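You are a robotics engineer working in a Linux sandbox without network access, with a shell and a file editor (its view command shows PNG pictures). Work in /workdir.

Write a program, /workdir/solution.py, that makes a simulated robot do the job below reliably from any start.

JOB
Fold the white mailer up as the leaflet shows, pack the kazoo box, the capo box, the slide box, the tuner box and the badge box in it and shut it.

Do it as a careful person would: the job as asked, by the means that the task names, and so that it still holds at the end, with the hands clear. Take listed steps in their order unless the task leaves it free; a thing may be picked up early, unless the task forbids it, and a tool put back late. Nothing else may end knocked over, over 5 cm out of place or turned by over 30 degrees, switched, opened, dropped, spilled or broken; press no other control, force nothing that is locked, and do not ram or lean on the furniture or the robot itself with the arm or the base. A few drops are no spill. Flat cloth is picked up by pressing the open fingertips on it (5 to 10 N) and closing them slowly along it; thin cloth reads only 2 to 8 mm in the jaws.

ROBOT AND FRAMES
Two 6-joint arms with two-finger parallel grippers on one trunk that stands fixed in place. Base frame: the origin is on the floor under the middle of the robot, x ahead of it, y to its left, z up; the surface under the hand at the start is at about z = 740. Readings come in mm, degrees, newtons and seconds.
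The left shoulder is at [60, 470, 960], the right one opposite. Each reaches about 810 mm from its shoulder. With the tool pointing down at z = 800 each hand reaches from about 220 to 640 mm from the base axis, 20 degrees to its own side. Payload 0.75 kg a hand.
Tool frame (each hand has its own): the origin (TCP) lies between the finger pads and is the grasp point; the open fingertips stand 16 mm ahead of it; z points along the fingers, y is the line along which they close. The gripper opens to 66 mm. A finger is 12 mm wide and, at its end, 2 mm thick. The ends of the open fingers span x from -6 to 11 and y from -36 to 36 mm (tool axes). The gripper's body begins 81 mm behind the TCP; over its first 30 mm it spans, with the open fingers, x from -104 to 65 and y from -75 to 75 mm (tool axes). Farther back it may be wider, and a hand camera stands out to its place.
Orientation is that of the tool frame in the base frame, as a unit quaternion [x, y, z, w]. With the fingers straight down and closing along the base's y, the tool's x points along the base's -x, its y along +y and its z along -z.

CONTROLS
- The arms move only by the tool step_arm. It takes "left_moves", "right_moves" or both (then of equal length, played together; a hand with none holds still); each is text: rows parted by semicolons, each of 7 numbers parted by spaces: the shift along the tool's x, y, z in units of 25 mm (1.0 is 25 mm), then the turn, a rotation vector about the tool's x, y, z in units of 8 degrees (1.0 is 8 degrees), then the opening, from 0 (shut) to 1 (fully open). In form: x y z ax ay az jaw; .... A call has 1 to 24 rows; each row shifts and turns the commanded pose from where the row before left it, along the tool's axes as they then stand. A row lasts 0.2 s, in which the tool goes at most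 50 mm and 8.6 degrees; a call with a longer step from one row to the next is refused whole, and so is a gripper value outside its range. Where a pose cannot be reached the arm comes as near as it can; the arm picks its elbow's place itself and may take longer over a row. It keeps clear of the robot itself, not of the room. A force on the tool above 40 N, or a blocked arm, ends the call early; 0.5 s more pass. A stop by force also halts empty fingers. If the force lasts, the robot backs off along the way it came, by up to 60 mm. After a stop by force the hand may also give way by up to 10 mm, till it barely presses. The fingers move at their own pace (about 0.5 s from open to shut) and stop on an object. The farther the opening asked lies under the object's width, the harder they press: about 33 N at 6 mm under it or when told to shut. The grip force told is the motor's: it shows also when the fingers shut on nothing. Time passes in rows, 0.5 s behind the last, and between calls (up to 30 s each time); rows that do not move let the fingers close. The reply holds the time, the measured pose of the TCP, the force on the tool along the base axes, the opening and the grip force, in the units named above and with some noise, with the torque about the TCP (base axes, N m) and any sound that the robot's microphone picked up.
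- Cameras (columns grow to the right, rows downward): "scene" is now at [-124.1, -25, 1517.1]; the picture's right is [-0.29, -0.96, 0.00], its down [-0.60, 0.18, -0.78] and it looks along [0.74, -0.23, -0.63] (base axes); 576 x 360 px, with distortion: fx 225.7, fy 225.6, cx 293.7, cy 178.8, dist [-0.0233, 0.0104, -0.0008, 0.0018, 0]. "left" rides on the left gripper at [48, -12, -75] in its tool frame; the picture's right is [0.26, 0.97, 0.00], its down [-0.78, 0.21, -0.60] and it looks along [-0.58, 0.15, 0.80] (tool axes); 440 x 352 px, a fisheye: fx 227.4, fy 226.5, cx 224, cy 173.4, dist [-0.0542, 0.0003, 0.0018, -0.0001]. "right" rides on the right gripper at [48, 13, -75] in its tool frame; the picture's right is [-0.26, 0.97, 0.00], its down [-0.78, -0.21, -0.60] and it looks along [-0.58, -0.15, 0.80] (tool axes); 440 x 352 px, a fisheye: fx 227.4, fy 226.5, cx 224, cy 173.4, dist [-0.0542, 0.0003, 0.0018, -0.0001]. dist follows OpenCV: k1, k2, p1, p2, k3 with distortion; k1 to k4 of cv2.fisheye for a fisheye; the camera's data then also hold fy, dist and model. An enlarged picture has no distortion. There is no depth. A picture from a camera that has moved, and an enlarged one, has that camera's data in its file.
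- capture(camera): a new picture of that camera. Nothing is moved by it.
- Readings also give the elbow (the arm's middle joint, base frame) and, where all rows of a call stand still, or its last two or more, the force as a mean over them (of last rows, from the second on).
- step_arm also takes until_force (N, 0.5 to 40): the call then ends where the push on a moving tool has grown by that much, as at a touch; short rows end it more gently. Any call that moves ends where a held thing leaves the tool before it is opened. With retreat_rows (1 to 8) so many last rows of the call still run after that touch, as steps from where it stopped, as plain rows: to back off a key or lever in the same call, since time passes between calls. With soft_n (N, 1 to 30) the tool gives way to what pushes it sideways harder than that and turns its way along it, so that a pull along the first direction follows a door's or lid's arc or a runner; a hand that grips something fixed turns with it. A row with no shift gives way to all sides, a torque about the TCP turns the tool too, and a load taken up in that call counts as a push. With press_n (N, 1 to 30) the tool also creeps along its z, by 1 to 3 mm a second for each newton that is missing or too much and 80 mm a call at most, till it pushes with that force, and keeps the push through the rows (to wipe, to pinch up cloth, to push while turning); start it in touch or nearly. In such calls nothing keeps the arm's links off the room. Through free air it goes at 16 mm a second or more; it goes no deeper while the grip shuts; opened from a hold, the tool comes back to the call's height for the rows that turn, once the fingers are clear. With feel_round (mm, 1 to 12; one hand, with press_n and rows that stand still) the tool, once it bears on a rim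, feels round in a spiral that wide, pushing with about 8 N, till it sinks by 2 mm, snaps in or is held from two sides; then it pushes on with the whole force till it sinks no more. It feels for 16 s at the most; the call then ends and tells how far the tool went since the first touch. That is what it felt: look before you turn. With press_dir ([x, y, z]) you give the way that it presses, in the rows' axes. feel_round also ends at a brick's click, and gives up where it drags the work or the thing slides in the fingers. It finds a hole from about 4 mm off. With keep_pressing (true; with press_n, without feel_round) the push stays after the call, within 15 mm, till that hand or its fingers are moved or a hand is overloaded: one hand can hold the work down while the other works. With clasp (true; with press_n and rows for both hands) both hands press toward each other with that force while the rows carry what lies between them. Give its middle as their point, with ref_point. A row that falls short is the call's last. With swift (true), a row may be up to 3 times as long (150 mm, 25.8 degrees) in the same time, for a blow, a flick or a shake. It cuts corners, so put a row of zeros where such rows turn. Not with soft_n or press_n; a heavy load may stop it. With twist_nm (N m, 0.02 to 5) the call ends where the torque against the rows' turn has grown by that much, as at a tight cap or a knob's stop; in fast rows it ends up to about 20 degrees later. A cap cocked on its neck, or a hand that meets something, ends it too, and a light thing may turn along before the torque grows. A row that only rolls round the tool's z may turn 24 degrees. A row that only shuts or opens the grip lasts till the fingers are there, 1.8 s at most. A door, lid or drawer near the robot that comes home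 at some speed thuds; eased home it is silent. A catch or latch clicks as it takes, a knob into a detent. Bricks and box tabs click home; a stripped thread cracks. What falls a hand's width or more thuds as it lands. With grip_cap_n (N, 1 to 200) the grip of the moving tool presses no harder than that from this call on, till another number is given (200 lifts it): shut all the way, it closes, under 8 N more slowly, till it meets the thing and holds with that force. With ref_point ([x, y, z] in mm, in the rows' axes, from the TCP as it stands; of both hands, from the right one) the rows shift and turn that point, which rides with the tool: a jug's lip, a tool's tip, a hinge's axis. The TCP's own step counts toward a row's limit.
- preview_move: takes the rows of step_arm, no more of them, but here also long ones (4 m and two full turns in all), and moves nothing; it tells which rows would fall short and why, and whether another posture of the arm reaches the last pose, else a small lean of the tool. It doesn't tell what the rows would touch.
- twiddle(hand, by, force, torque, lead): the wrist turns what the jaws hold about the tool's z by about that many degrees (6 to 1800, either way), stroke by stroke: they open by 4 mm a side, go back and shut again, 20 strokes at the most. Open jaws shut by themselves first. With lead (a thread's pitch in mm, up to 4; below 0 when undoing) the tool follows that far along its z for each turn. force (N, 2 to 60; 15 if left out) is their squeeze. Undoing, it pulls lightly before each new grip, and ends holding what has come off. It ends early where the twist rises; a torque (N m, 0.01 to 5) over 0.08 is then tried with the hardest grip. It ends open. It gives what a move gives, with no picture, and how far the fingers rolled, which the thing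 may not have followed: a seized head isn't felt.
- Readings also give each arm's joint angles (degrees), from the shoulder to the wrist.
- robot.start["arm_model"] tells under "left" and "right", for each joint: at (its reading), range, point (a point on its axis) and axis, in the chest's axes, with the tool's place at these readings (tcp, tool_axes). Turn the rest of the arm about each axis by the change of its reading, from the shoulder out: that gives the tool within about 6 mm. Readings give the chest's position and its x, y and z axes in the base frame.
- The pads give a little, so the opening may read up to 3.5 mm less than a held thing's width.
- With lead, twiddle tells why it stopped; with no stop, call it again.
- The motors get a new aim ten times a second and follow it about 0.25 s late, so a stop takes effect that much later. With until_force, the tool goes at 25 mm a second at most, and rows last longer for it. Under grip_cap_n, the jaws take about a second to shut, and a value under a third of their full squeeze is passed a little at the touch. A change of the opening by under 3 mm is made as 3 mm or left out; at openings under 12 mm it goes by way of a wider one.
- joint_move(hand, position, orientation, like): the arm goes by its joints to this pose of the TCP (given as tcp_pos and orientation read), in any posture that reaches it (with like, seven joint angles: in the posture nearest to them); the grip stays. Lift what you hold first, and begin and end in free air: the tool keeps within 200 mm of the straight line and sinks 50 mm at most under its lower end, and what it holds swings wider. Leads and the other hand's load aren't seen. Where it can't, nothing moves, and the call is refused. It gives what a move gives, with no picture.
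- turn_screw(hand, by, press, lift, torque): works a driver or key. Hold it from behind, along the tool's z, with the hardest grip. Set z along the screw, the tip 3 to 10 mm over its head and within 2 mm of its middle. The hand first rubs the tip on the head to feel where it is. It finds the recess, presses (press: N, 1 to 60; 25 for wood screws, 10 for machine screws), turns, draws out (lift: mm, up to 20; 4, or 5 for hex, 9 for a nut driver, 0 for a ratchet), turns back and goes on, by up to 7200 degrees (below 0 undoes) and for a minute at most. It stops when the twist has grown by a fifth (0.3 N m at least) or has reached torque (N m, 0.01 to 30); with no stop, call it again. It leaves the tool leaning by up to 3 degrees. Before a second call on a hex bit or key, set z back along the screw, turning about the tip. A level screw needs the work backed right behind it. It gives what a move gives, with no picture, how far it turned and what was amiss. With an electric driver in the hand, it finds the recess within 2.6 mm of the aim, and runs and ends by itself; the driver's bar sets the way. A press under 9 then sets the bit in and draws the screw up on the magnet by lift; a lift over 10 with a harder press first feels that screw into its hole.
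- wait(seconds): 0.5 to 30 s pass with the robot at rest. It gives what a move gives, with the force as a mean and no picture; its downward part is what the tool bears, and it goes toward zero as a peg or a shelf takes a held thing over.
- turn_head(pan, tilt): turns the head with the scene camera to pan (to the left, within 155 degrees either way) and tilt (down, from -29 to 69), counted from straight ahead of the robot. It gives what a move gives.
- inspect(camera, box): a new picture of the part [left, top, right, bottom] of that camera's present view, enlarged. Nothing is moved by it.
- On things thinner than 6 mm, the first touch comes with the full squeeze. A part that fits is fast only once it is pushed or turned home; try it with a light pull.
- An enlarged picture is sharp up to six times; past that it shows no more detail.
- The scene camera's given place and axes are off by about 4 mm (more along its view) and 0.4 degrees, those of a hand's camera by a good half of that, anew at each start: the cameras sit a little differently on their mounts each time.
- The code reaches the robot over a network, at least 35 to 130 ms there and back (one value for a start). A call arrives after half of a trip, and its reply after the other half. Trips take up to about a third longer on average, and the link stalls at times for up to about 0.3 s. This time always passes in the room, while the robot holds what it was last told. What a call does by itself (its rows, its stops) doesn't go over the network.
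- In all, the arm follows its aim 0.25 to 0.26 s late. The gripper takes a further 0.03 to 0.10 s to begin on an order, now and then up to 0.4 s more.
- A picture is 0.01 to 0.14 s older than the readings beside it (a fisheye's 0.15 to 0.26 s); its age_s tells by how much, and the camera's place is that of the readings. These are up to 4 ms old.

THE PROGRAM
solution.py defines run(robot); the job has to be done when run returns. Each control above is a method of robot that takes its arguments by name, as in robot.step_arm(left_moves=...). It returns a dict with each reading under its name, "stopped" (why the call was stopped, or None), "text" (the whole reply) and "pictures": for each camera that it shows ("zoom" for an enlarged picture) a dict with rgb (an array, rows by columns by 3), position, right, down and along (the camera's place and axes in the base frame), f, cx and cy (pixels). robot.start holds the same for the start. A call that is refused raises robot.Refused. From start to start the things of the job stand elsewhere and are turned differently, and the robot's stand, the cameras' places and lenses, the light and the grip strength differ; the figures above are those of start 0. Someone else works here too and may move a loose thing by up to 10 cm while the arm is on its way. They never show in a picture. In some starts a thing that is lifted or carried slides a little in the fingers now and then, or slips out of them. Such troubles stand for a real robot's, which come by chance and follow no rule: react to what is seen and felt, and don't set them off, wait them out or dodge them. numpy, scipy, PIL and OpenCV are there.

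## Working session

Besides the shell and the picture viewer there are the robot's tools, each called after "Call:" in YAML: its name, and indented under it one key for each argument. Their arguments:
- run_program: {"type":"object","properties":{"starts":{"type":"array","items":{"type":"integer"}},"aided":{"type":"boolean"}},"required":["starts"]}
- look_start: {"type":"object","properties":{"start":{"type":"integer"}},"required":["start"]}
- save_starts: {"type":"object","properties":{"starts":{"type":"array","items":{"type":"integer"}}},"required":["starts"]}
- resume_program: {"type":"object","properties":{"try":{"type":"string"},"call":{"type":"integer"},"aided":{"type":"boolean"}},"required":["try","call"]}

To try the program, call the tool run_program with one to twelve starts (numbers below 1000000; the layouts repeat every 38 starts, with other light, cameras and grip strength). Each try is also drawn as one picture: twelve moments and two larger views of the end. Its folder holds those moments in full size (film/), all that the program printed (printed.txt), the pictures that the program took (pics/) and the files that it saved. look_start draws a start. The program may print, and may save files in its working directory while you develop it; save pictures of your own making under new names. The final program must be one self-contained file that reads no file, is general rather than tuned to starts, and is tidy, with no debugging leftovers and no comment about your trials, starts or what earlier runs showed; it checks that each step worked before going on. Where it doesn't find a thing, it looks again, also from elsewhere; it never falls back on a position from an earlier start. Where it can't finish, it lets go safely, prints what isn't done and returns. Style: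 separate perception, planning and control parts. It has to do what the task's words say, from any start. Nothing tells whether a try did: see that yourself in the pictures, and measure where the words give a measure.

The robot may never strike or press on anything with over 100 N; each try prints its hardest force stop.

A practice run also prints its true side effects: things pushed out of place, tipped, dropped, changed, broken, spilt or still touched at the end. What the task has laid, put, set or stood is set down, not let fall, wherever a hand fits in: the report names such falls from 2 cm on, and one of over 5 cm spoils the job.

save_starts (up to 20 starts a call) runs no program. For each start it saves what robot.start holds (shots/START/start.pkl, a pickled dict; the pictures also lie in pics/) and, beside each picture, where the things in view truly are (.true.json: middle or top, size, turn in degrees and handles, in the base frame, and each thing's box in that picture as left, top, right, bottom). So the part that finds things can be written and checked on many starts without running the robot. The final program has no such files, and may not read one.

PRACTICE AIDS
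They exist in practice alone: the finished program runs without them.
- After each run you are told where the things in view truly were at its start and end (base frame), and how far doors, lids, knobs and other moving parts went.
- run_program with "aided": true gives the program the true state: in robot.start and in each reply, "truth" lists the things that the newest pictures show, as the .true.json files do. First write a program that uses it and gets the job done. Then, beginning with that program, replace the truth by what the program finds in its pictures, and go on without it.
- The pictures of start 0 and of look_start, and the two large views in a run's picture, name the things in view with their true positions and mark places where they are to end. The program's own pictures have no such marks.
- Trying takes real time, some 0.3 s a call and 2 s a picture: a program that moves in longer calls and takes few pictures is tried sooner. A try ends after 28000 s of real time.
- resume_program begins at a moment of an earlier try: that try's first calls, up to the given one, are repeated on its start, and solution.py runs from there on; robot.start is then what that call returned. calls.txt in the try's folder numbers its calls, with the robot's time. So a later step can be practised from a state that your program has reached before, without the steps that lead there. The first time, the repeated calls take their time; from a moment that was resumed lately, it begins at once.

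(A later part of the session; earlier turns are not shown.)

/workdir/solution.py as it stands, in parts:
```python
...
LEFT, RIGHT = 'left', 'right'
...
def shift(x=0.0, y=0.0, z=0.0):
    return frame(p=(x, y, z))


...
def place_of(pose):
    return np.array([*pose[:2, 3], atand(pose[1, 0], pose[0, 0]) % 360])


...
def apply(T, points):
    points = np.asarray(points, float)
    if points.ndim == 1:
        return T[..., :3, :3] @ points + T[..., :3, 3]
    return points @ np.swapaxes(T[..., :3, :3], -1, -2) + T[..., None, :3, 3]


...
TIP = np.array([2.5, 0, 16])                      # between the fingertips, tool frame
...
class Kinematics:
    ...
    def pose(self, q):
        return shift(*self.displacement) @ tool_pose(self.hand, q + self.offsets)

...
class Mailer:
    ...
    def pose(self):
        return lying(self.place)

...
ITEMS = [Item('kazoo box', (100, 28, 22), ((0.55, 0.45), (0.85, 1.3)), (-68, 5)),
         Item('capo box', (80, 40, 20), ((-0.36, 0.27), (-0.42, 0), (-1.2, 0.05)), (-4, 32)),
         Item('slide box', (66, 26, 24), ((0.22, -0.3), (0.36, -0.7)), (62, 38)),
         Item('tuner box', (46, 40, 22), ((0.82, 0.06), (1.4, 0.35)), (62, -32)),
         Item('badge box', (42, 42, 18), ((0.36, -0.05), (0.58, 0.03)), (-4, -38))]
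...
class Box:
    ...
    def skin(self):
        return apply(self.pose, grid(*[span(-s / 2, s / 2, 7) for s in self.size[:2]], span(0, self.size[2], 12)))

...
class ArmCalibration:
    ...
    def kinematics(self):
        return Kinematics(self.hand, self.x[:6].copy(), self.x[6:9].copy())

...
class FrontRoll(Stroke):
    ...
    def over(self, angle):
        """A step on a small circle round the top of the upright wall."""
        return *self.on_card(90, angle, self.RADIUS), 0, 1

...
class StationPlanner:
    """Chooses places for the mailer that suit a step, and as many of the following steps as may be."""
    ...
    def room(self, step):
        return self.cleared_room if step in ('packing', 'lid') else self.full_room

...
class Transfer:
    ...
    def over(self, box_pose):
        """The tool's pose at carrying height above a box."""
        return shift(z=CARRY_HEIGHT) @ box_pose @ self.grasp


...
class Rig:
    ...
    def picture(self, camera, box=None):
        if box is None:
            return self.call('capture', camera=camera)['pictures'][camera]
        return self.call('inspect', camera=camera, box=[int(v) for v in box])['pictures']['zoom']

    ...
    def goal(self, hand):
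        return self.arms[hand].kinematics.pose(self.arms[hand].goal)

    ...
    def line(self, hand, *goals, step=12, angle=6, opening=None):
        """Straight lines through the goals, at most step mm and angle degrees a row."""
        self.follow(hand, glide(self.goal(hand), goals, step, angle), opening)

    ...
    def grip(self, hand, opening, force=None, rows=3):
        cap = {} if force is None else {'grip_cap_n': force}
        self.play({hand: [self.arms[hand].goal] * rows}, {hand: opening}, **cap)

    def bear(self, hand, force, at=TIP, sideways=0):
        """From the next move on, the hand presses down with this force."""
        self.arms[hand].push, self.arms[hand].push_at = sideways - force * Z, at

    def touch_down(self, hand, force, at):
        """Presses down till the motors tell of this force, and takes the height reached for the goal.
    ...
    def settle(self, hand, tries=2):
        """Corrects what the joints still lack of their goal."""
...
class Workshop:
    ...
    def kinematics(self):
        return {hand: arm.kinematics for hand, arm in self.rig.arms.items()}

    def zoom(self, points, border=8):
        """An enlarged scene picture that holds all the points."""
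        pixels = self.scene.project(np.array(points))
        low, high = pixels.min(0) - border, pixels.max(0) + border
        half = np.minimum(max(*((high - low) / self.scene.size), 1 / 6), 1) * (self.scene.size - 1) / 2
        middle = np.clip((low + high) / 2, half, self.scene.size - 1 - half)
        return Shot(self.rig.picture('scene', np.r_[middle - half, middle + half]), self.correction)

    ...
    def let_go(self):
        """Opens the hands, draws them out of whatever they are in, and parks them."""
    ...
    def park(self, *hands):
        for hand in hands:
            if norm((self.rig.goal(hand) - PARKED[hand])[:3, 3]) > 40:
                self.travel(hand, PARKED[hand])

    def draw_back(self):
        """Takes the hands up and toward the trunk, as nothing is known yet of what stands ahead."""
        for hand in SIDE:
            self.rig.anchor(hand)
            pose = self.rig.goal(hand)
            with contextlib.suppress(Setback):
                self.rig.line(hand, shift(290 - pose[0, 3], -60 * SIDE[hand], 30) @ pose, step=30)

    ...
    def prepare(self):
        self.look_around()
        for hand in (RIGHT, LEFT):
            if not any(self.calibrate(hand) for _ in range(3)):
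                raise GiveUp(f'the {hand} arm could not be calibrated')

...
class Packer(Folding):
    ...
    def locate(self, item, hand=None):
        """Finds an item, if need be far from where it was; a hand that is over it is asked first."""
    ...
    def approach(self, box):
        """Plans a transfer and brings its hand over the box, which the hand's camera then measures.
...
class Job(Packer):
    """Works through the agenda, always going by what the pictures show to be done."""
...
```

View /workdir/view/a.png

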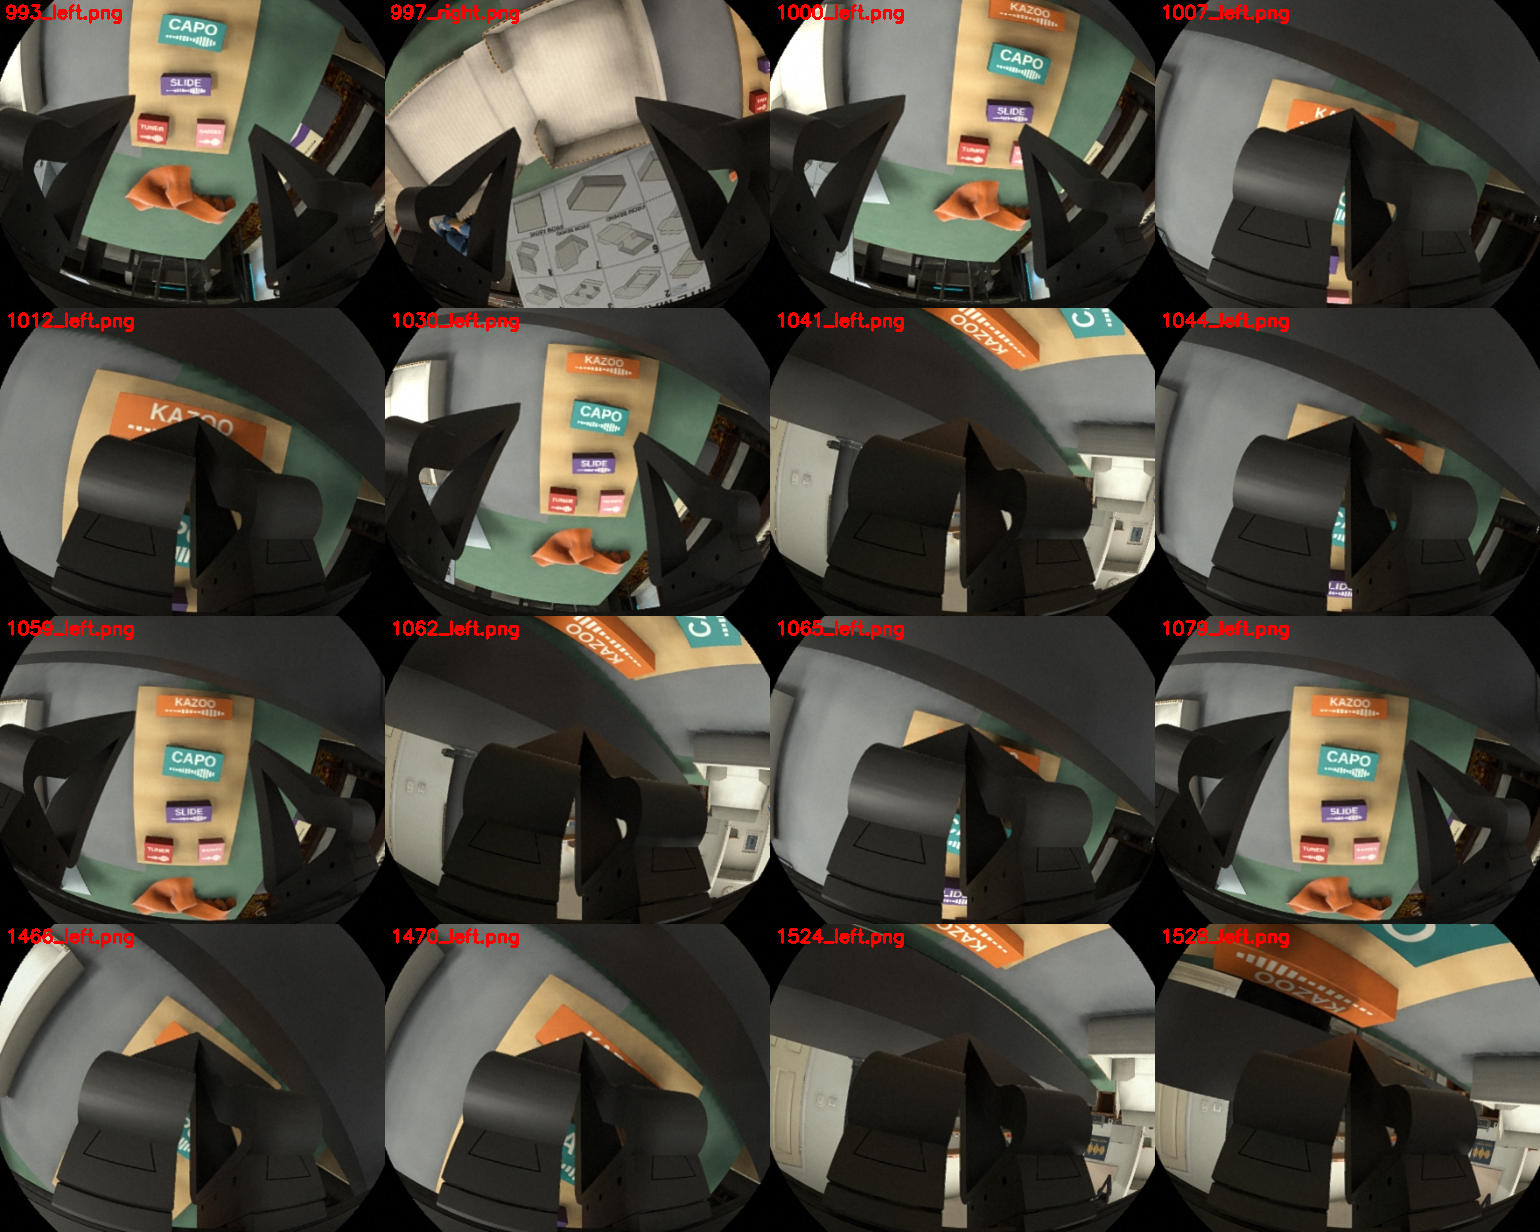

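```bash
cd /workdir; cat tools/build.py; cat src/z_dev.py | cut -c1-200; cat src/zz_exp.py | cut -c1-200 | head -40; grep -n "def survey_table" -B22 -A48 src/*.py | cut -d- -f3- | cut -c1-150
```

```text
"""python3 tools/build.py [dev header lines...]: joins src/*.py into solution.py"""
import sys,glob,os
def source(dev=False):
    fs=[f for f in sorted(glob.glob('/workdir/src/*.py')) if dev or not os.path.basename(f).startswith('z')]
    return '\n\n\n'.join(open(f).read().strip('\n') for f in fs)+'\n'
if __name__=='__main__':
    dev=len(sys.argv)>1
    open('/workdir/solution.py','w').write(source(dev)+''.join('\n'+a for a in sys.argv[1:])+('\n' if dev else ''))
import pickle, os, time, copy, traceback
def wrap(angle, period=360):
    return (angle + period / 2) % period - period / 2
np.set_printoptions(suppress=True, linewidth=200, precision=1)
DEV = {'cal': '', 'finds': [], 'n': 0, 'truth': {}, 'when': {}, 'log': [], 'offset': None, 'verbose': 1, 'use_truth': False, 'stop': None}
_call = Rig.call
def _counted(self, name, **k):
    DEV['n'] += 1
    r = _call(self, name, **k)
    for p in (r.get('pictures') or {}).values(): p['call'] = DEV['n']
    for t in r.get('truth') or []:
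        DEV['truth'][t['name']] = t; DEV['when'][t['name']] = DEV['n']
    if r.get('stopped') and 'left the tool' not in r['stopped'] or 'out of reach' in r.get('text', ''):
        say('STOP call', DEV['n'], (r.get('stopped') or [l for l in r['text'].split('\n') if 'out of reach' in l][0])[:110])
    if r.get('heard'): note('heard', DEV['n'], r['heard'])
    return r
Rig.call = _counted
def note(*a):
    with open('notes.txt', 'a') as f: print(*a, file=f)
def say(*a):
    print(*a); note(*a)

def picklable():
    import sys, types
    m = types.ModuleType('<run_path>'); m.__dict__.update(globals()); sys.modules['<run_path>'] = m

def bend(m, name):
    if name == 'lid': return m.angles[name] + max(m.angles['back wall'] - 90, 0)
    return m.angles[name] + (m.angles['inner wall'] if name == 'wall top' else 0)
Mailer.bend = bend
def truth_name(n):
    n = n.replace('near', 'right').replace('far', 'left')
    return 'white mailer ' + {'right wall': 'right side', 'left wall': 'left side', 'flap': 'lid flap'}.get(n, n.replace('wing', 'lid wing'))
HINGES = [n for n in PANELS if n != 'base']
CEN = {n: np.r_[(np.min(PANELS[n].outline, 0) + np.max(PANELS[n].outline, 0)) / 2, 1.5] for n in HINGES}
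def true_mailer(w, since):
    T = DEV['truth']; fresh = lambda n: DEV['when'].get(n, -1) > since
    for n in HINGES:
        if not fresh(truth_name(n)) and (n in w.doubt.former or truth_name(n) not in T):
            w.zoom([apply(w.mailer.pose @ folded(n, w.mailer.angles), CEN[n])], 0)
    A = {n: T.get(truth_name(n), {}).get('now', 0.) for n in HINGES}; m = T['white mailer']; place = np.array([*m['centre'][:2], m['yaw'] % 360])
    ns = [n for n in HINGES if fresh(truth_name(n)) and n not in ('inner wall',)]
    if len(ns) > 2 and not m['tilt']:
        P = np.array([apply(folded(n, A), CEN[n])[:2] for n in ns] + [[0, 0]]); Q = np.array([T[truth_name(n)]['centre'][:2] for n in ns] + [place[:2]])
        p, q = P - P.mean(0), Q - Q.mean(0); y = atand((p[:, 0] * q[:, 1] - p[:, 1] * q[:, 0]).sum(), (p * q).sum())
        place[2] += np.clip(wrap(y - place[2]), -.5, .5)
    return Mailer(place, A), m['tilt'], [n for n in HINGES if not fresh(truth_name(n))]
SHORT = {n: ''.join(k[0] for k in n.split()) + ('g' if 'wing' in n else '') for n in HINGES}; SHORT['front wall'] = 'FW'; SHORT['flap'] = 'fl'
def brief(m, old=None):
    return '(%.0f,%.0f,%.1f) ' % tuple(m.place) + ' '.join('%s=%.0f' % (SHORT[n], a) for n, a in m.angles.items() if abs(a - (old.angles[n] if old else 0)) > 1.5)
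_look = Workshop.look; _shots = Workshop.mailer_shots
def _logged_shots(w, *a, **k):
    s = _shots(w, *a, **k); DEV['shots'] = s; return s
Workshop.mailer_shots = _logged_shots
def arms_now(w): return {h: (a.kinematics, w.rig.joints(h), w.rig.opening(h)) for h, a in w.rig.arms.items()}
def dev_look(w):
    since = DEV['n']; e = dict(expected=copy.deepcopy(w.mailer), doubt=copy.deepcopy(w.doubt), corr=w.correction, arms=arms_now(w), white=w.white, latched=w.rig.clicks >= TABS)
    doubt, lost, flag = w.doubt, None, False
    try: flag = _look(w)
    except Setback as s: lost = s
    e['seen'] = copy.deepcopy(w.mailer); after = w.doubt
    e['calls'] = [s.picture['call'] for s in DEV['shots']]; old = DEV.get('last'); msg = 'LOST ' if lost else '' if flag else 'unclear '
    if DEV['n'] - since > 2: msg += 'x%d ' % (DEV['n'] - since)
    if DEV['truth']:
        w.doubt = doubt; m, tilt, stale = true_mailer(w, since); w.doubt = after
        if DEV['offset'] is None: DEV['offset'] = lying(DEV['first']) @ inverse(lying(m.place)) if norm((DEV['first'] - m.place)[:2]) < 15 else np.eye(4)
        m.place = place_of(DEV['offset'] @ m.pose); e.update(truth=m, tilt=tilt, stale=stale, items={i.name: DEV['truth'].get(i.name) for i in ITEMS})
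        d = {SHORT[n]: round(w.mailer.bend(n) - m.bend(n)) for n in HINGES if abs(w.mailer.bend(n) - m.bend(n)) > (9 if 'ear' in n else 4) and n not in stale and n != 'inner wall' and not (n == 'wall 
        dp = w.mailer.place - m.place
        if d or norm(dp[:2]) > 2.5 or abs(dp[2]) > 1: msg += 'ERR %s %s' % (dp, d)
        if DEV['use_truth']: w.mailer = copy.deepcopy(m)
        msg += ' tilt %d' % tilt if tilt else ''
    note('  look', e['calls'][0], brief(e.get('truth', w.mailer), old), msg); DEV['last'] = copy.deepcopy(e.get('truth', w.mailer))
    with open('looks.pkl', 'ab') as f: pickle.dump(e, f)
    if lost: raise lost
    return flag
Workshop.look = dev_look
_hand = Workshop.look_from_hand
def dev_hand(w, name, former):
    e = dict(name=name, former=former, expected=copy.deepcopy(w.mailer), arm=copy.deepcopy(w.rig.arms[RIGHT]), reply={k: v for k, v in w.rig.reply.items() if k not in ('pictures', 'truth')}, call=DEV[
    _hand(w, name, former); e['truth'] = DEV['last']
    note('  hand', e['call'], name, '%.0f -> %.0f' % (e['expected'].angles[name], w.mailer.angles[name]), 'true %.0f' % DEV['last'].angles[name] if DEV['truth'] else '')
    with open('hands.pkl', 'ab') as f: pickle.dump(e, f)
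Workshop.look_from_hand = dev_hand
_locate = Packer.locate; _find = BoxFinder.find
def dev_find(f, known):
    r = _find(f, known); DEV['finds'].append(dict(call=f.shot.picture['call'], pose=f.shot.pose, merit=r[1], box=r[0])); return r
BoxFinder.find = dev_find
def dev_locate(w, item, hand=None):
    e = dict(item=item.name, expected=copy.deepcopy(w.boxes.get(item.name)), mailer=copy.deepcopy(w.mailer), corr=w.correction, since=DEV['n'], boxes=copy.deepcopy(w.boxes), arms=arms_now(w), hand=han
    msg, lost, DEV['finds'] = '', None, []
    try: e['seen'] = copy.deepcopy(_locate(w, item, hand))
    except Setback as s: lost = s
    e['until'] = DEV['n']; e['finds'] = DEV['finds']; t = DEV['truth'].get(item.name)
    if t:
        lo, hi = t['foot_top_z']; size = np.array(item.size, float)
        if abs(hi - lo - size[1]) < abs(hi - lo - size[2]) - 1 and t['tilt'] > 45: size = size[[0, 2, 1]]
        b = Box(item, (DEV['offset'] if DEV['offset'] is not None else np.eye(4)) @ lying([*t['centre'][:2], t['yaw']], lo), size); e['truth'] = b
        if 'seen' in e: msg = 'err %.1f %s' % (b.distance_from(e['seen']), (e['seen'].pose - b.pose)[:3, 3]) + ' stale' * (DEV['when'][item.name] <= e['since'])
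        msg += ' tilt %d' % t['tilt'] if t['tilt'] else ''
    b = w.boxes.get(item.name); note('  box', e['since'] + 1, item.name, hand or '', 'LOST' if lost else np.r_[place_of(b.pose), b.pose[2, 3]].round(), ' '.join('%.2f' % f['merit'] for f in e['finds']
    with open('boxes.pkl', 'ab') as f: pickle.dump(e, f)
    if lost: raise lost
    return b
Packer.locate = dev_locate
_unmoved = Packer.last_look
def dev_unmoved(w, box, hand):
    DEV['finds'] = []
    try: return _unmoved(w, box, hand)
    finally:
        f = DEV['finds'][0]; note('  low', f['call'], '%.2f' % f['merit'], f['box'] and ('%.1f' % f['box'].distance_from(box), (f['box'].pose - box.pose)[:3, 3]))
Packer.last_look = dev_unmoved
_pick = Packer.pick_up
def dev_pick(w, box, t):
    note('  pick', box.item.name, t.hand, 'lean %.0f' % np.degrees(np.arccos(-t.grasp[2, 2])), 'to', place_of(t.goal), 'tray' if t.into_tray else 'relay'); _pick(w, box, t)
Packer.pick_up = dev_pick
_slide = Packer.slide_box
def dev_slide(w, box, t):
    note('  pick', box.item.name, t.hand, 'lean S%.0f' % np.degrees(np.arccos(-t.grasp[2, 2])), 'to', place_of(t.goal), 'slide'); _slide(w, box, t)
Packer.slide_box = dev_slide
_around = Workshop.look_around
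def dev_around(w):
    _around(w); DEV['first'] = w.mailer.place.copy()
Workshop.look_around = dev_around

def logged(cls, name):
    f = getattr(cls, name)
    def g(w, *a, **k):
        n = DEV['n']; r = f(w, *a, **k); return r
    def h(w, *a, **k):
        note(name, *[x for x in a if isinstance(x, str)], *[x.place for x in a if isinstance(x, Move)], '@%d' % DEV['n'], 't=%.0f' % w.rig.reply['t']); return f(w, *a, **k)
    setattr(cls, name, h)
for _n in ('move_mailer', 'fold', 'fold_ear', 'roll_front_wall', 'tuck_in', 'latch', 'raise_back_wall', 'pack_next', 'lift_lid', 'close_lid', 'tuck_flap', 'press_lid', 'reopen_lid', 'let_go'): logged(
_touch = Rig.touch_down
def dev_touch(rig, h, f, at):
    n = DEV['n']; r = _touch(rig, h, f, at); note('  touch rise %.1f push %.0f reads %.0f in %d' % (*r, rig.reply[h + '_contact_force'][2], DEV['n'] - n)); return r
Rig.touch_down = dev_touch
_level = Folding.level
def dev_level(w, *a):
    r = _level(w, *a); note('  level', r); return r
Folding.level = dev_level
_cal = Workshop.calibrate
def dev_cal(w, h):
    c = _cal(w, h); note('calibrated', h, c, w.rig.arms[h].kinematics.offsets, '@%d' % DEV['n'], DEV['cal'], w.rig.arms[h].camera_white); return c
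_sound = ArmCalibration.is_sound
def dev_sound(c):
    DEV['cal'] = '%d views %.2f px' % (len(c.views), np.median(np.abs(c.residuals(c.x))) if c.views else 0); return _sound(c)
ArmCalibration.is_sound = dev_sound
Workshop.calibrate = dev_cal

_take = Job.take_step
def dev_take(w, steps):
    state = {k: v for k, v in w.__dict__.items() if k not in ('rig', 'room', 'planner', 'survey', 'scene')}
    if not os.path.exists('fixed.pkl'): pickle.dump((w.survey, w.scene), open('fixed.pkl', 'wb'))
    with open('ck.pkl', 'ab') as f: pickle.dump((DEV['n'], state, w.rig.arms, w.rig.clicks, {k: DEV.get(k) for k in ('truth', 'when', 'offset', 'first')}), f)
    if DEV['stop'] and steps[0] == DEV['stop']: raise GiveUp('dev stop')
    try: _take(w, steps)
    except Setback as e: note('SETBACK', e); raise
Job.take_step = dev_take
def unpickle_all(path):
    out = []
    with open(path, 'rb') as f:
        while f.peek(1): out.append(pickle.load(f))
    return out
def resumed(*pairs):
    def prepare(w):
        when = lambda folder, call: [float(l.split()[1]) for l in open(f'/workdir/runs/{folder}/calls.txt') if l.split()[0] == str(call)][0]
        folder, call = min(zip(pairs[::2], pairs[1::2]), key=lambda p: abs(when(*p) - w.rig.reply['t'])); note('resumed', folder, call)
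        n, state, arms, clicks, dev = [c for c in unpickle_all(f'/workdir/runs/{folder}/ck.pkl') if c[0] == call][-1]
        w.__dict__.update(state); w.rig.arms = arms; w.rig.clicks = clicks; DEV.update(dev); DEV['n'] = n
        w.survey, w.scene = pickle.load(open(f'/workdir/runs/{folder}/fixed.pkl', 'rb'))
    Job.prepare = prepare; Job.draw_back = lambda w: None
_run = run
def run(robot):
    picklable(); t = time.process_time()
    try: _run(robot)
    except Exception: say(traceback.format_exc()[-900:])
    note('end', DEV['n'], 'cpu %.0f' % (time.process_time() - t))
def trace(method, hinge, rows=24, truth=()):
    """log the right hand's state after every step_arm inside a method"""
    f = getattr(Job, method)
    def g(w, *a, **k):
        call = Rig.call; Rig.ROWS_PER_CALL = rows
        def c(rig, name, **kw):
            r = call(rig, name, **kw)
            if name == 'step_arm':
                F = w.mailer.pose @ hinge_frame(hinge or a[0]); P = inverse(F) @ rig.pose(RIGHT); d = rig.opening(RIGHT)
                t = sorted([apply(P, fingertip(s, d))[[0, 2]] for s in (1, -1)], key=lambda p: -p[0]); x = ''
                if truth and t[0][1] < 45:
                    call(rig, 'capture', camera='right'); T = DEV['truth']; x = ' '.join('%.0f' % T[truth_name(n)]['now'] for n in truth) + ' tilt %.0f' % T['white mailer']['tilt']
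                if t[0][1] < 45: note('    %d lean %.1f in %s out %s d %.1f g %.0f F %s %s' % (DEV['n'], atand(-P[0, 2], -P[2, 2]), t[0], t[1], d, r['right_finger_force'], np.round(F[:3, :3].T @ r['ri
            return r
        Rig.call = c
        try: return f(w, *a, **k)
        finally: Rig.call = call; Rig.ROWS_PER_CALL = 24
    setattr(Job, method, g)
def only(rounds):
    Job.MOST_ROUNDS = rounds
def film(method, names, skip=0, rows=24):
    """a scene zoom and the true angles after every longer step_arm inside a method"""
    f = getattr(Job, method)
    def g(w, *a, **k):
        call = Rig.call; n = [0]; Rig.ROWS_PER_CALL = rows
        def c(rig, name, **kw):
            r = call(rig, name, **kw)
            if name == 'step_arm' and max(str(v).count(';') for v in kw.values()) > 0:
                n[0] += 1
                if n[0] > skip:
                    Rig.call = call; w.zoom(apply(w.mailer.pose, grid((-130, 130), (-150, 200), (0, 200))), 0); Rig.call = c; T = DEV['truth']; m = T['white mailer']
                    I = inverse(w.mailer.pose)
                    note('   ', DEV['n'], 'at', np.round(m['centre'][:2]), 'yaw %.0f tilt %.0f' % (m['yaw'] % 360, m['tilt']), ' '.join('%s=%.0f' % (SHORT[n], T[truth_name(n)]['now']) for n in names i
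                         *['%s %s F%s' % (h[0], np.round(apply(I @ rig.pose(h), TIP)), np.round(I[:3, :3] @ r[h + '_contact_force'])) for h in SIDE])
            return r
        Rig.call = c
        try: return f(w, *a, **k)
        finally: Rig.call = call; Rig.ROWS_PER_CALL = 24
    setattr(Job, method, g)
def spoil_closing():

def find_leaflet(shot):
    """The place at which the frame of the standing leaflet best meets edges, with a pale face within."""
    face = LEAFLET_FACE
    points, tangents = wire_samples([*face, face[0]], 30)
    inner = face.mean(0) + 0.85 * (points[::2] - face.mean(0))
    edges, colours = EdgeMap(shot, 0.04), cv2.GaussianBlur(shot.rgb, (0, 0), 2)
    pale = np.clip((2 * colours.min(2) - colours.max(2)) / 90, 0, 1)

    def merit(places, slack):
        poses = lying(places)
        rim = edges.evidence(apply(poses, points), apply(frame(poses[:, :3, :3]), tangents), slack)
        return rim.mean(1) + sample(pale, shot.project(apply(poses, inner))).mean(1)

    places = grid(span(520, 1100, 14), span(-550, 350, 14), span(-126, -54, 6))
    seeds = places[np.argsort(-in_batches(lambda p: merit(p, 6), places))[:40]]
    for step, slack in ((5, 3), (2, 0)):
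        places = (seeds[:, None] + grid(*[span(-2, 2, 1)] * 3) * [step, step, step / 3]).reshape(-1, 3)
        seeds = places[np.argsort(-in_batches(lambda p: merit(p, slack), places))[:40]]
    return seeds[0]


src/d1_pictures.py:299:def survey_table(shot, blank):
    """Where the green table lies, and where things other than the blank take up room on it."""
    red, green, blue = np.moveaxis(top_view(shot) + 8, 2, 0)
    felt = ndimage.binary_opening((green > 1.045 * np.maximum(red, blue)) & (green > 55), iterations=3)
    labels, count = ndimage.label(felt)
    areas = ndimage.sum(felt, labels, range(1, count + 1))
    felt = np.isin(labels, 1 + np.flatnonzero(areas > 0.08 * areas.max()))
    (near, far), (right, left) = (axis[felt.sum(1 - i) > 3][[0, -1]] for i, axis in enumerate((MAP_X, MAP_Y)))
    if near < HIDDEN_BY_TRUNK:
        near = np.clip(far - TABLE_DEPTH, 150, near)
    table = map_mask([(near, right), (far, right), (far, left), (near, left)])
    coloured = (red > 1.3 * blue) & (red > 1.06 * green) | (blue > 1.22 * red) & (blue > green)
    card = ndimage.binary_dilation(map_mask(apply(blank, np.c_[BLANK_OUTLINE, np.zeros(len(BLANK_OUTLINE))])))
    clutter = ndimage.binary_opening(coloured & table & ~card, iterations=2)
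    clutter = ndimage.binary_fill_holes(ndimage.binary_closing(clutter, iterations=5))
    wood = clutter & (red > 1.3 * blue) & (red < 1.42 * green) & (green > 1.15 * blue)
    labels, count = ndimage.label(ndimage.binary_opening(wood))
    patch = labels == 1 + np.argmax(ndimage.sum(wood, labels, range(1, count + 1)))
    corners = cv2.boxPoints(cv2.minAreaRect(np.argwhere(patch).astype(np.int32)))
    board = map_mask(corners * CELL + [MAP_X[0], MAP_Y[0]])
    return Survey(table, clutter & ~ndimage.binary_dilation(board, iterations=2), board, find_leaflet(shot))
```

```bash
cd /workdir; sed -n 1,260p src/f_control.py | cut -c1-150; grep -n "def finger_spheres" -B14 -A10 src/*.py | cut -d- -f3- | cut -c1-150; grep -n "^TIP" src/*.py
```

```text
# ======================================================================================================
# Control: moving the soft arms
# ======================================================================================================

class Arm:
    """What an arm is meant to do, and the command that makes its soft joints do it."""

    def __init__(self, hand, reply):
        self.hand = hand
        self.kinematics, self.camera_seat, self.camera_white = Kinematics(hand), np.eye(4), None
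        self.opening = FULL_OPENING
        self.push, self.push_at = np.zeros(3), TIP
        self.rest_at(read_joints(reply, hand))
        self.sent = self.command(self.goal)

    def rest_at(self, q):
        self.goal, self.heading, self.trim = q, np.zeros(6), np.zeros(6)

    def command(self, q):
        """Leads the wanted posture by the joints' sag and dead band, and by the give that makes the push."""
        point = apply(tool_pose(self.hand, q), self.push_at)
        give = SAG * gravity_torques(self.hand, q) - joint_torques(self.hand, q, point, self.push) / STIFFNESS
        return q - give + self.heading * (DEAD_BAND + DEAD_BAND_PER_LOAD * np.abs(give)) + self.trim

    def advance(self, q):
        self.heading = np.clip(self.heading + (q - self.goal) / 0.12, -1, 1)
        self.goal = q
        return self.command(q)

    def rows_needed(self, command):
        step = inverse(tool_pose(self.hand, self.sent)) @ tool_pose(self.hand, command)
        return int(max(norm(step[:3, 3]) / 46, norm(turn_vector(step)) / 8)) + 1

    def row(self, command, opening):
        step = inverse(tool_pose(self.hand, self.sent)) @ tool_pose(self.hand, command)
        self.sent, self.opening = command, float(np.clip(opening, 0, FULL_OPENING))
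        return ' '.join(f'{v:.5f}' for v in (*step[:3, 3] / 25, *turn_vector(step) / 8, self.opening / FULL_OPENING))


class Rig:
    """The robot, moved in true poses."""
    ROWS_PER_CALL = 24

    def __init__(self, robot):
        self.robot, self.reply = robot, robot.start
        self.arms = {hand: Arm(hand, robot.start) for hand in SIDE}
        self.clicks = 0

    def call(self, name, **arguments):
        try:
            reply = getattr(self.robot, name)(**arguments)
        except self.robot.Refused as refusal:
            raise Setback(f'{name} was refused: {refusal}') from refusal
        if 'left_tcp_pos' in reply:
            self.reply = reply
        self.clicks += str(reply.get('heard') or '').count('click')
        return reply

    def picture(self, camera, box=None):
        if box is None:
            return self.call('capture', camera=camera)['pictures'][camera]
        return self.call('inspect', camera=camera, box=[int(v) for v in box])['pictures']['zoom']

    def hand_shot(self, hand):
        """A picture from a hand's camera, with the camera's pose as calibrated."""
        shot = Shot(self.picture(hand))
        shot.pose = self.pose(hand) @ inverse(read_pose(self.reply, hand)) @ shot.pose @ self.arms[hand].camera_seat
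        return shot

    def joints(self, hand):
        return read_joints(self.reply, hand)

    def pose(self, hand):
        return self.arms[hand].kinematics.pose(self.joints(hand))

    def goal(self, hand):
        return self.arms[hand].kinematics.pose(self.arms[hand].goal)

    def opening(self, hand):
        return self.reply[hand + '_opening']

    def anchor(self, hand):
        """Makes the robot's commanded pose known again, after a stop has changed it."""
        arm = self.arms[hand]
        arm.push = np.zeros(3)
        arm.rest_at(self.joints(hand))
        arm.sent = arm.command(arm.goal)
        pose = tool_pose(hand, arm.sent)
        try:
            self.call('joint_move', hand=hand, position=pose[:3, 3].tolist(), like=np.insert(arm.sent, 2, 0).tolist(),
                      orientation=Rotation.from_matrix(pose[:3, :3]).as_quat().tolist())
        except Setback:
            arm.sent = arm.goal

    def play(self, paths, openings=None, **options):
        """Plays joint paths of one or both hands together; openings gives each hand's at every step."""
        count = max(len(path) for path in paths.values())
        paths = {hand: list(path) + [path[-1]] * (count - len(path)) for hand, path in paths.items()}
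        openings = {hand: np.broadcast_to((openings or {}).get(hand, self.arms[hand].opening), count) for hand in paths}
        for hand, path in paths.items():
            jump = np.abs(np.diff([self.arms[hand].goal, *path], axis=0)).max()
            if not (joint_leeway(np.array(path)) > -8).all() or jump > 90:
                raise Setback(f'the {hand} arm cannot follow the path')
        rows, steps = {hand: [] for hand in paths}, []
        for i in range(count):
            moves = {hand: (self.arms[hand].sent, self.arms[hand].advance(path[i])) for hand, path in paths.items()}
            parts = max(self.arms[hand].rows_needed(end) for hand, (_, end) in moves.items())
            for hand, (start, end) in moves.items():
                rows[hand] += [self.arms[hand].row(q, openings[hand][i])
                               for q in np.linspace(start, end, parts + 1)[1:]]
            steps += [i] * parts
        for first in range(0, len(steps), self.ROWS_PER_CALL):
            moves = {hand + '_moves': ';'.join(rows[hand][first:first + self.ROWS_PER_CALL]) for hand in paths}
            reply = self.call('step_arm', **moves, **options)
            trouble = reply['stopped'] or ('out of reach' in reply['text'] and 'out of reach')
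            if not trouble:
                continue
            pushes = {hand: self.arms[hand].push for hand in paths}
            for hand in paths:
                self.anchor(hand)
            if 'left the tool' not in trouble:
                raise Setback(trouble[:90])
            row = re.search(r'row (\d+)', trouble)
            done = min(steps[min(first + (int(row.group(1)) if row else 1), len(steps) - 1)], count - 1)
            for hand in paths:
                self.arms[hand].push = pushes[hand]
            return self.play({hand: path[done:] for hand, path in paths.items()},
                             {hand: values[done:] for hand, values in openings.items()}, **options)

    def follow(self, hand, poses, opening=None, **options):
        """One row for each pose."""
        self.play({hand: self.arms[hand].kinematics.joints(np.array(poses))},
                  None if opening is None else {hand: opening}, **options)

    def follow_both(self, poses):
        self.play({hand: self.arms[hand].kinematics.joints(np.array(poses[hand])) for hand in poses})

    def line(self, hand, *goals, step=12, angle=6, opening=None):
        """Straight lines through the goals, at most step mm and angle degrees a row."""
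        self.follow(hand, glide(self.goal(hand), goals, step, angle), opening)

    def lines(self, goals, step):
        """Both hands along straight lines, leaving and arriving together."""
        count = max(len(glide(self.goal(hand), [goal], step)) for hand, goal in goals.items())
        paths = {}
        for hand, goal in goals.items():
            arm = self.arms[hand]
            paths[hand] = np.linspace(arm.goal, arm.kinematics.joints(goal), count + 1)[1:]
        self.play(paths)

    def grip(self, hand, opening, force=None, rows=3):
        cap = {} if force is None else {'grip_cap_n': force}
        self.play({hand: [self.arms[hand].goal] * rows}, {hand: opening}, **cap)

    def bear(self, hand, force, at=TIP, sideways=0):
        """From the next move on, the hand presses down with this force."""
        self.arms[hand].push, self.arms[hand].push_at = sideways - force * Z, at

    def touch_down(self, hand, force, at):
        """Presses down till the motors tell of this force, and takes the height reached for the goal.

        Returns how far that lies above the former goal, and the push that keeps up the force there.
        """
        arm, push = self.arms[hand], 0.0
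        for _ in range(7):
            lack = force - self.reply[hand + '_contact_force'][2]
            if lack < 2.5:
                break
            push += min(0.8 * lack, 11)
            self.bear(hand, push, at)
            self.play({hand: [arm.goal]})
        tips = [fingertip(side, self.opening(hand)) for side in (1, -1)]
        rise = apply(self.pose(hand), tips)[:, 2].min() - apply(self.goal(hand), tips)[:, 2].min()
        arm.goal = arm.kinematics.joints(shift(z=rise) @ self.goal(hand))
        push = np.clip(push + rise / compliance(hand, arm.goal, at), force - 9, force + 1)
        self.bear(hand, push, at)
        return rise, push

    def settle(self, hand, tries=2):
        """Corrects what the joints still lack of their goal."""
        arm = self.arms[hand]
        for _ in range(tries):
            miss = inverse(self.goal(hand)) @ self.pose(hand)
            if norm(apply(miss, TIP) - TIP) < 1.2 and norm(turn_vector(miss)) < 0.6:
                return
            lack = arm.goal - self.joints(hand)
            lack[np.abs(lack) < 0.06] = 0
            arm.trim = arm.trim + 0.7 * lack * (lack * arm.heading > 0.9 * np.abs(lack))
            arm.heading = np.where(lack != 0, np.sign(lack), arm.heading)
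            self.play({hand: [arm.goal]})
def compliance(hand, q, part):
    """By how many millimetres a part of the hand gives upward for each newton."""
    torques = joint_torques(hand, q, apply(tool_pose(hand, q), part), Z)
    return 1000 * np.radians(torques @ (torques / STIFFNESS))


def gravity_torques(hand, q):
    elbow, wrist, R = links(hand, q)
    masses = ((2, 0.79, SHOULDER[hand] + R[1] @ [20, 0, 205]), (3, 0.74, elbow + 0.6 * (wrist - elbow)),
              (6, 0.95, wrist + R[5][:, 2] * 90))
    return sum(joint_torques(hand, q, centre, -9.81 * mass * Z) * (np.arange(6) < borne_by)
               for borne_by, mass, centre in masses)


src/b_arms.py:84:def finger_spheres(opening):
    return np.array([[2.5, side * (opening / 2 + out), z, radius] for side in (-1, 1)
                     for out, z, radius in ((1, 10, 6), (3, -10, 10), (7, -35, 15), (10, -60, 19))])


def arm_spheres(hand, q, opening):
    """Centres and radii of spheres that cover fingers, gripper and forearm."""
    elbow, wrist, _ = links(hand, q)
    spheres = np.vstack([finger_spheres(opening), HAND_SPHERES])
    forearm = wrist[..., None, :] + (elbow - wrist)[..., None, :] * FOREARM_SPHERES[:, None]
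    centres = np.concatenate([apply(tool_pose(hand, q), spheres[:, :3]), forearm], -2)
src/b_arms.py:11:TIP = np.array([2.5, 0, 16])                      # between the fingertips, tool frame
```

```bash
cd /workdir; cat > src/zzz_slide.py <<'EOF'
def slide_test(variants):
    def true_box(w, name):
        w.zoom(w.boxes[name].skin(), 25); w.rig.picture(LEFT); w.rig.picture(RIGHT)
        t = DEV['truth'][name]; return np.r_[t['centre'], t['yaw'], t['tilt']]
    def carry_out(w):
        w.draw_back(); w.prepare(); w.planner = StationPlanner(w.kinematics(), w.survey); w.room = w.planner.room('packing')
        rig = w.rig
        for v in variants:
            try:
                w.park(LEFT, RIGHT)
                boxes = [w.locate(item) for item in ITEMS]
                box, t = w.approach(boxes[0])
                say('seen', place_of(box.pose), box.pose[2, 3], 'true', true_box(w, box.item.name), 'width', t.width)
                if t.width: return
                hand, touch = t.hand, box.pose @ t.grasp
                say(v, hand, 'z axis', touch[:3, 2].round(2).tolist(), 'y axis', touch[:3, 1].round(2).tolist(), 'way', (t.goal - box.pose)[:3, 3])
                w.failed_grasps.append((hand, touch))
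                def log(n): say('   ', n, apply(rig.pose(hand), TIP), 'goal', apply(rig.goal(hand), TIP), np.round(rig.reply[hand + '_contact_force']))
                rig.line(hand, shift(z=14) @ touch); rig.settle(hand); log('over')
                rig.line(hand, touch, step=4); log('touch')
                rise = 0
                if v == 'A':
                    rig.bear(hand, 7); rig.grip(hand, 0, rows=2)
                else:
                    rise, push = rig.touch_down(hand, v, TIP); say('    rise', rise, push)
                log('bear'); w.zoom(box.skin(), 40); rig.picture(hand)
                rig.line(hand, shift(z=rise) @ t.goal @ t.grasp, step=5); log('slid')
                rig.bear(hand, 0); rig.line(hand, t.over(t.goal))
                say('    true', true_box(w, box.item.name))
            except Setback as e:
                say('Setback', e); w.let_go()
    Job.carry_out = carry_out
EOF
python3 tools/build.py "slide_test(['A',10,'A',14])"; python3 -c "import ast;ast.parse(open('solution.py').read())"
```

```text
(no output)
```

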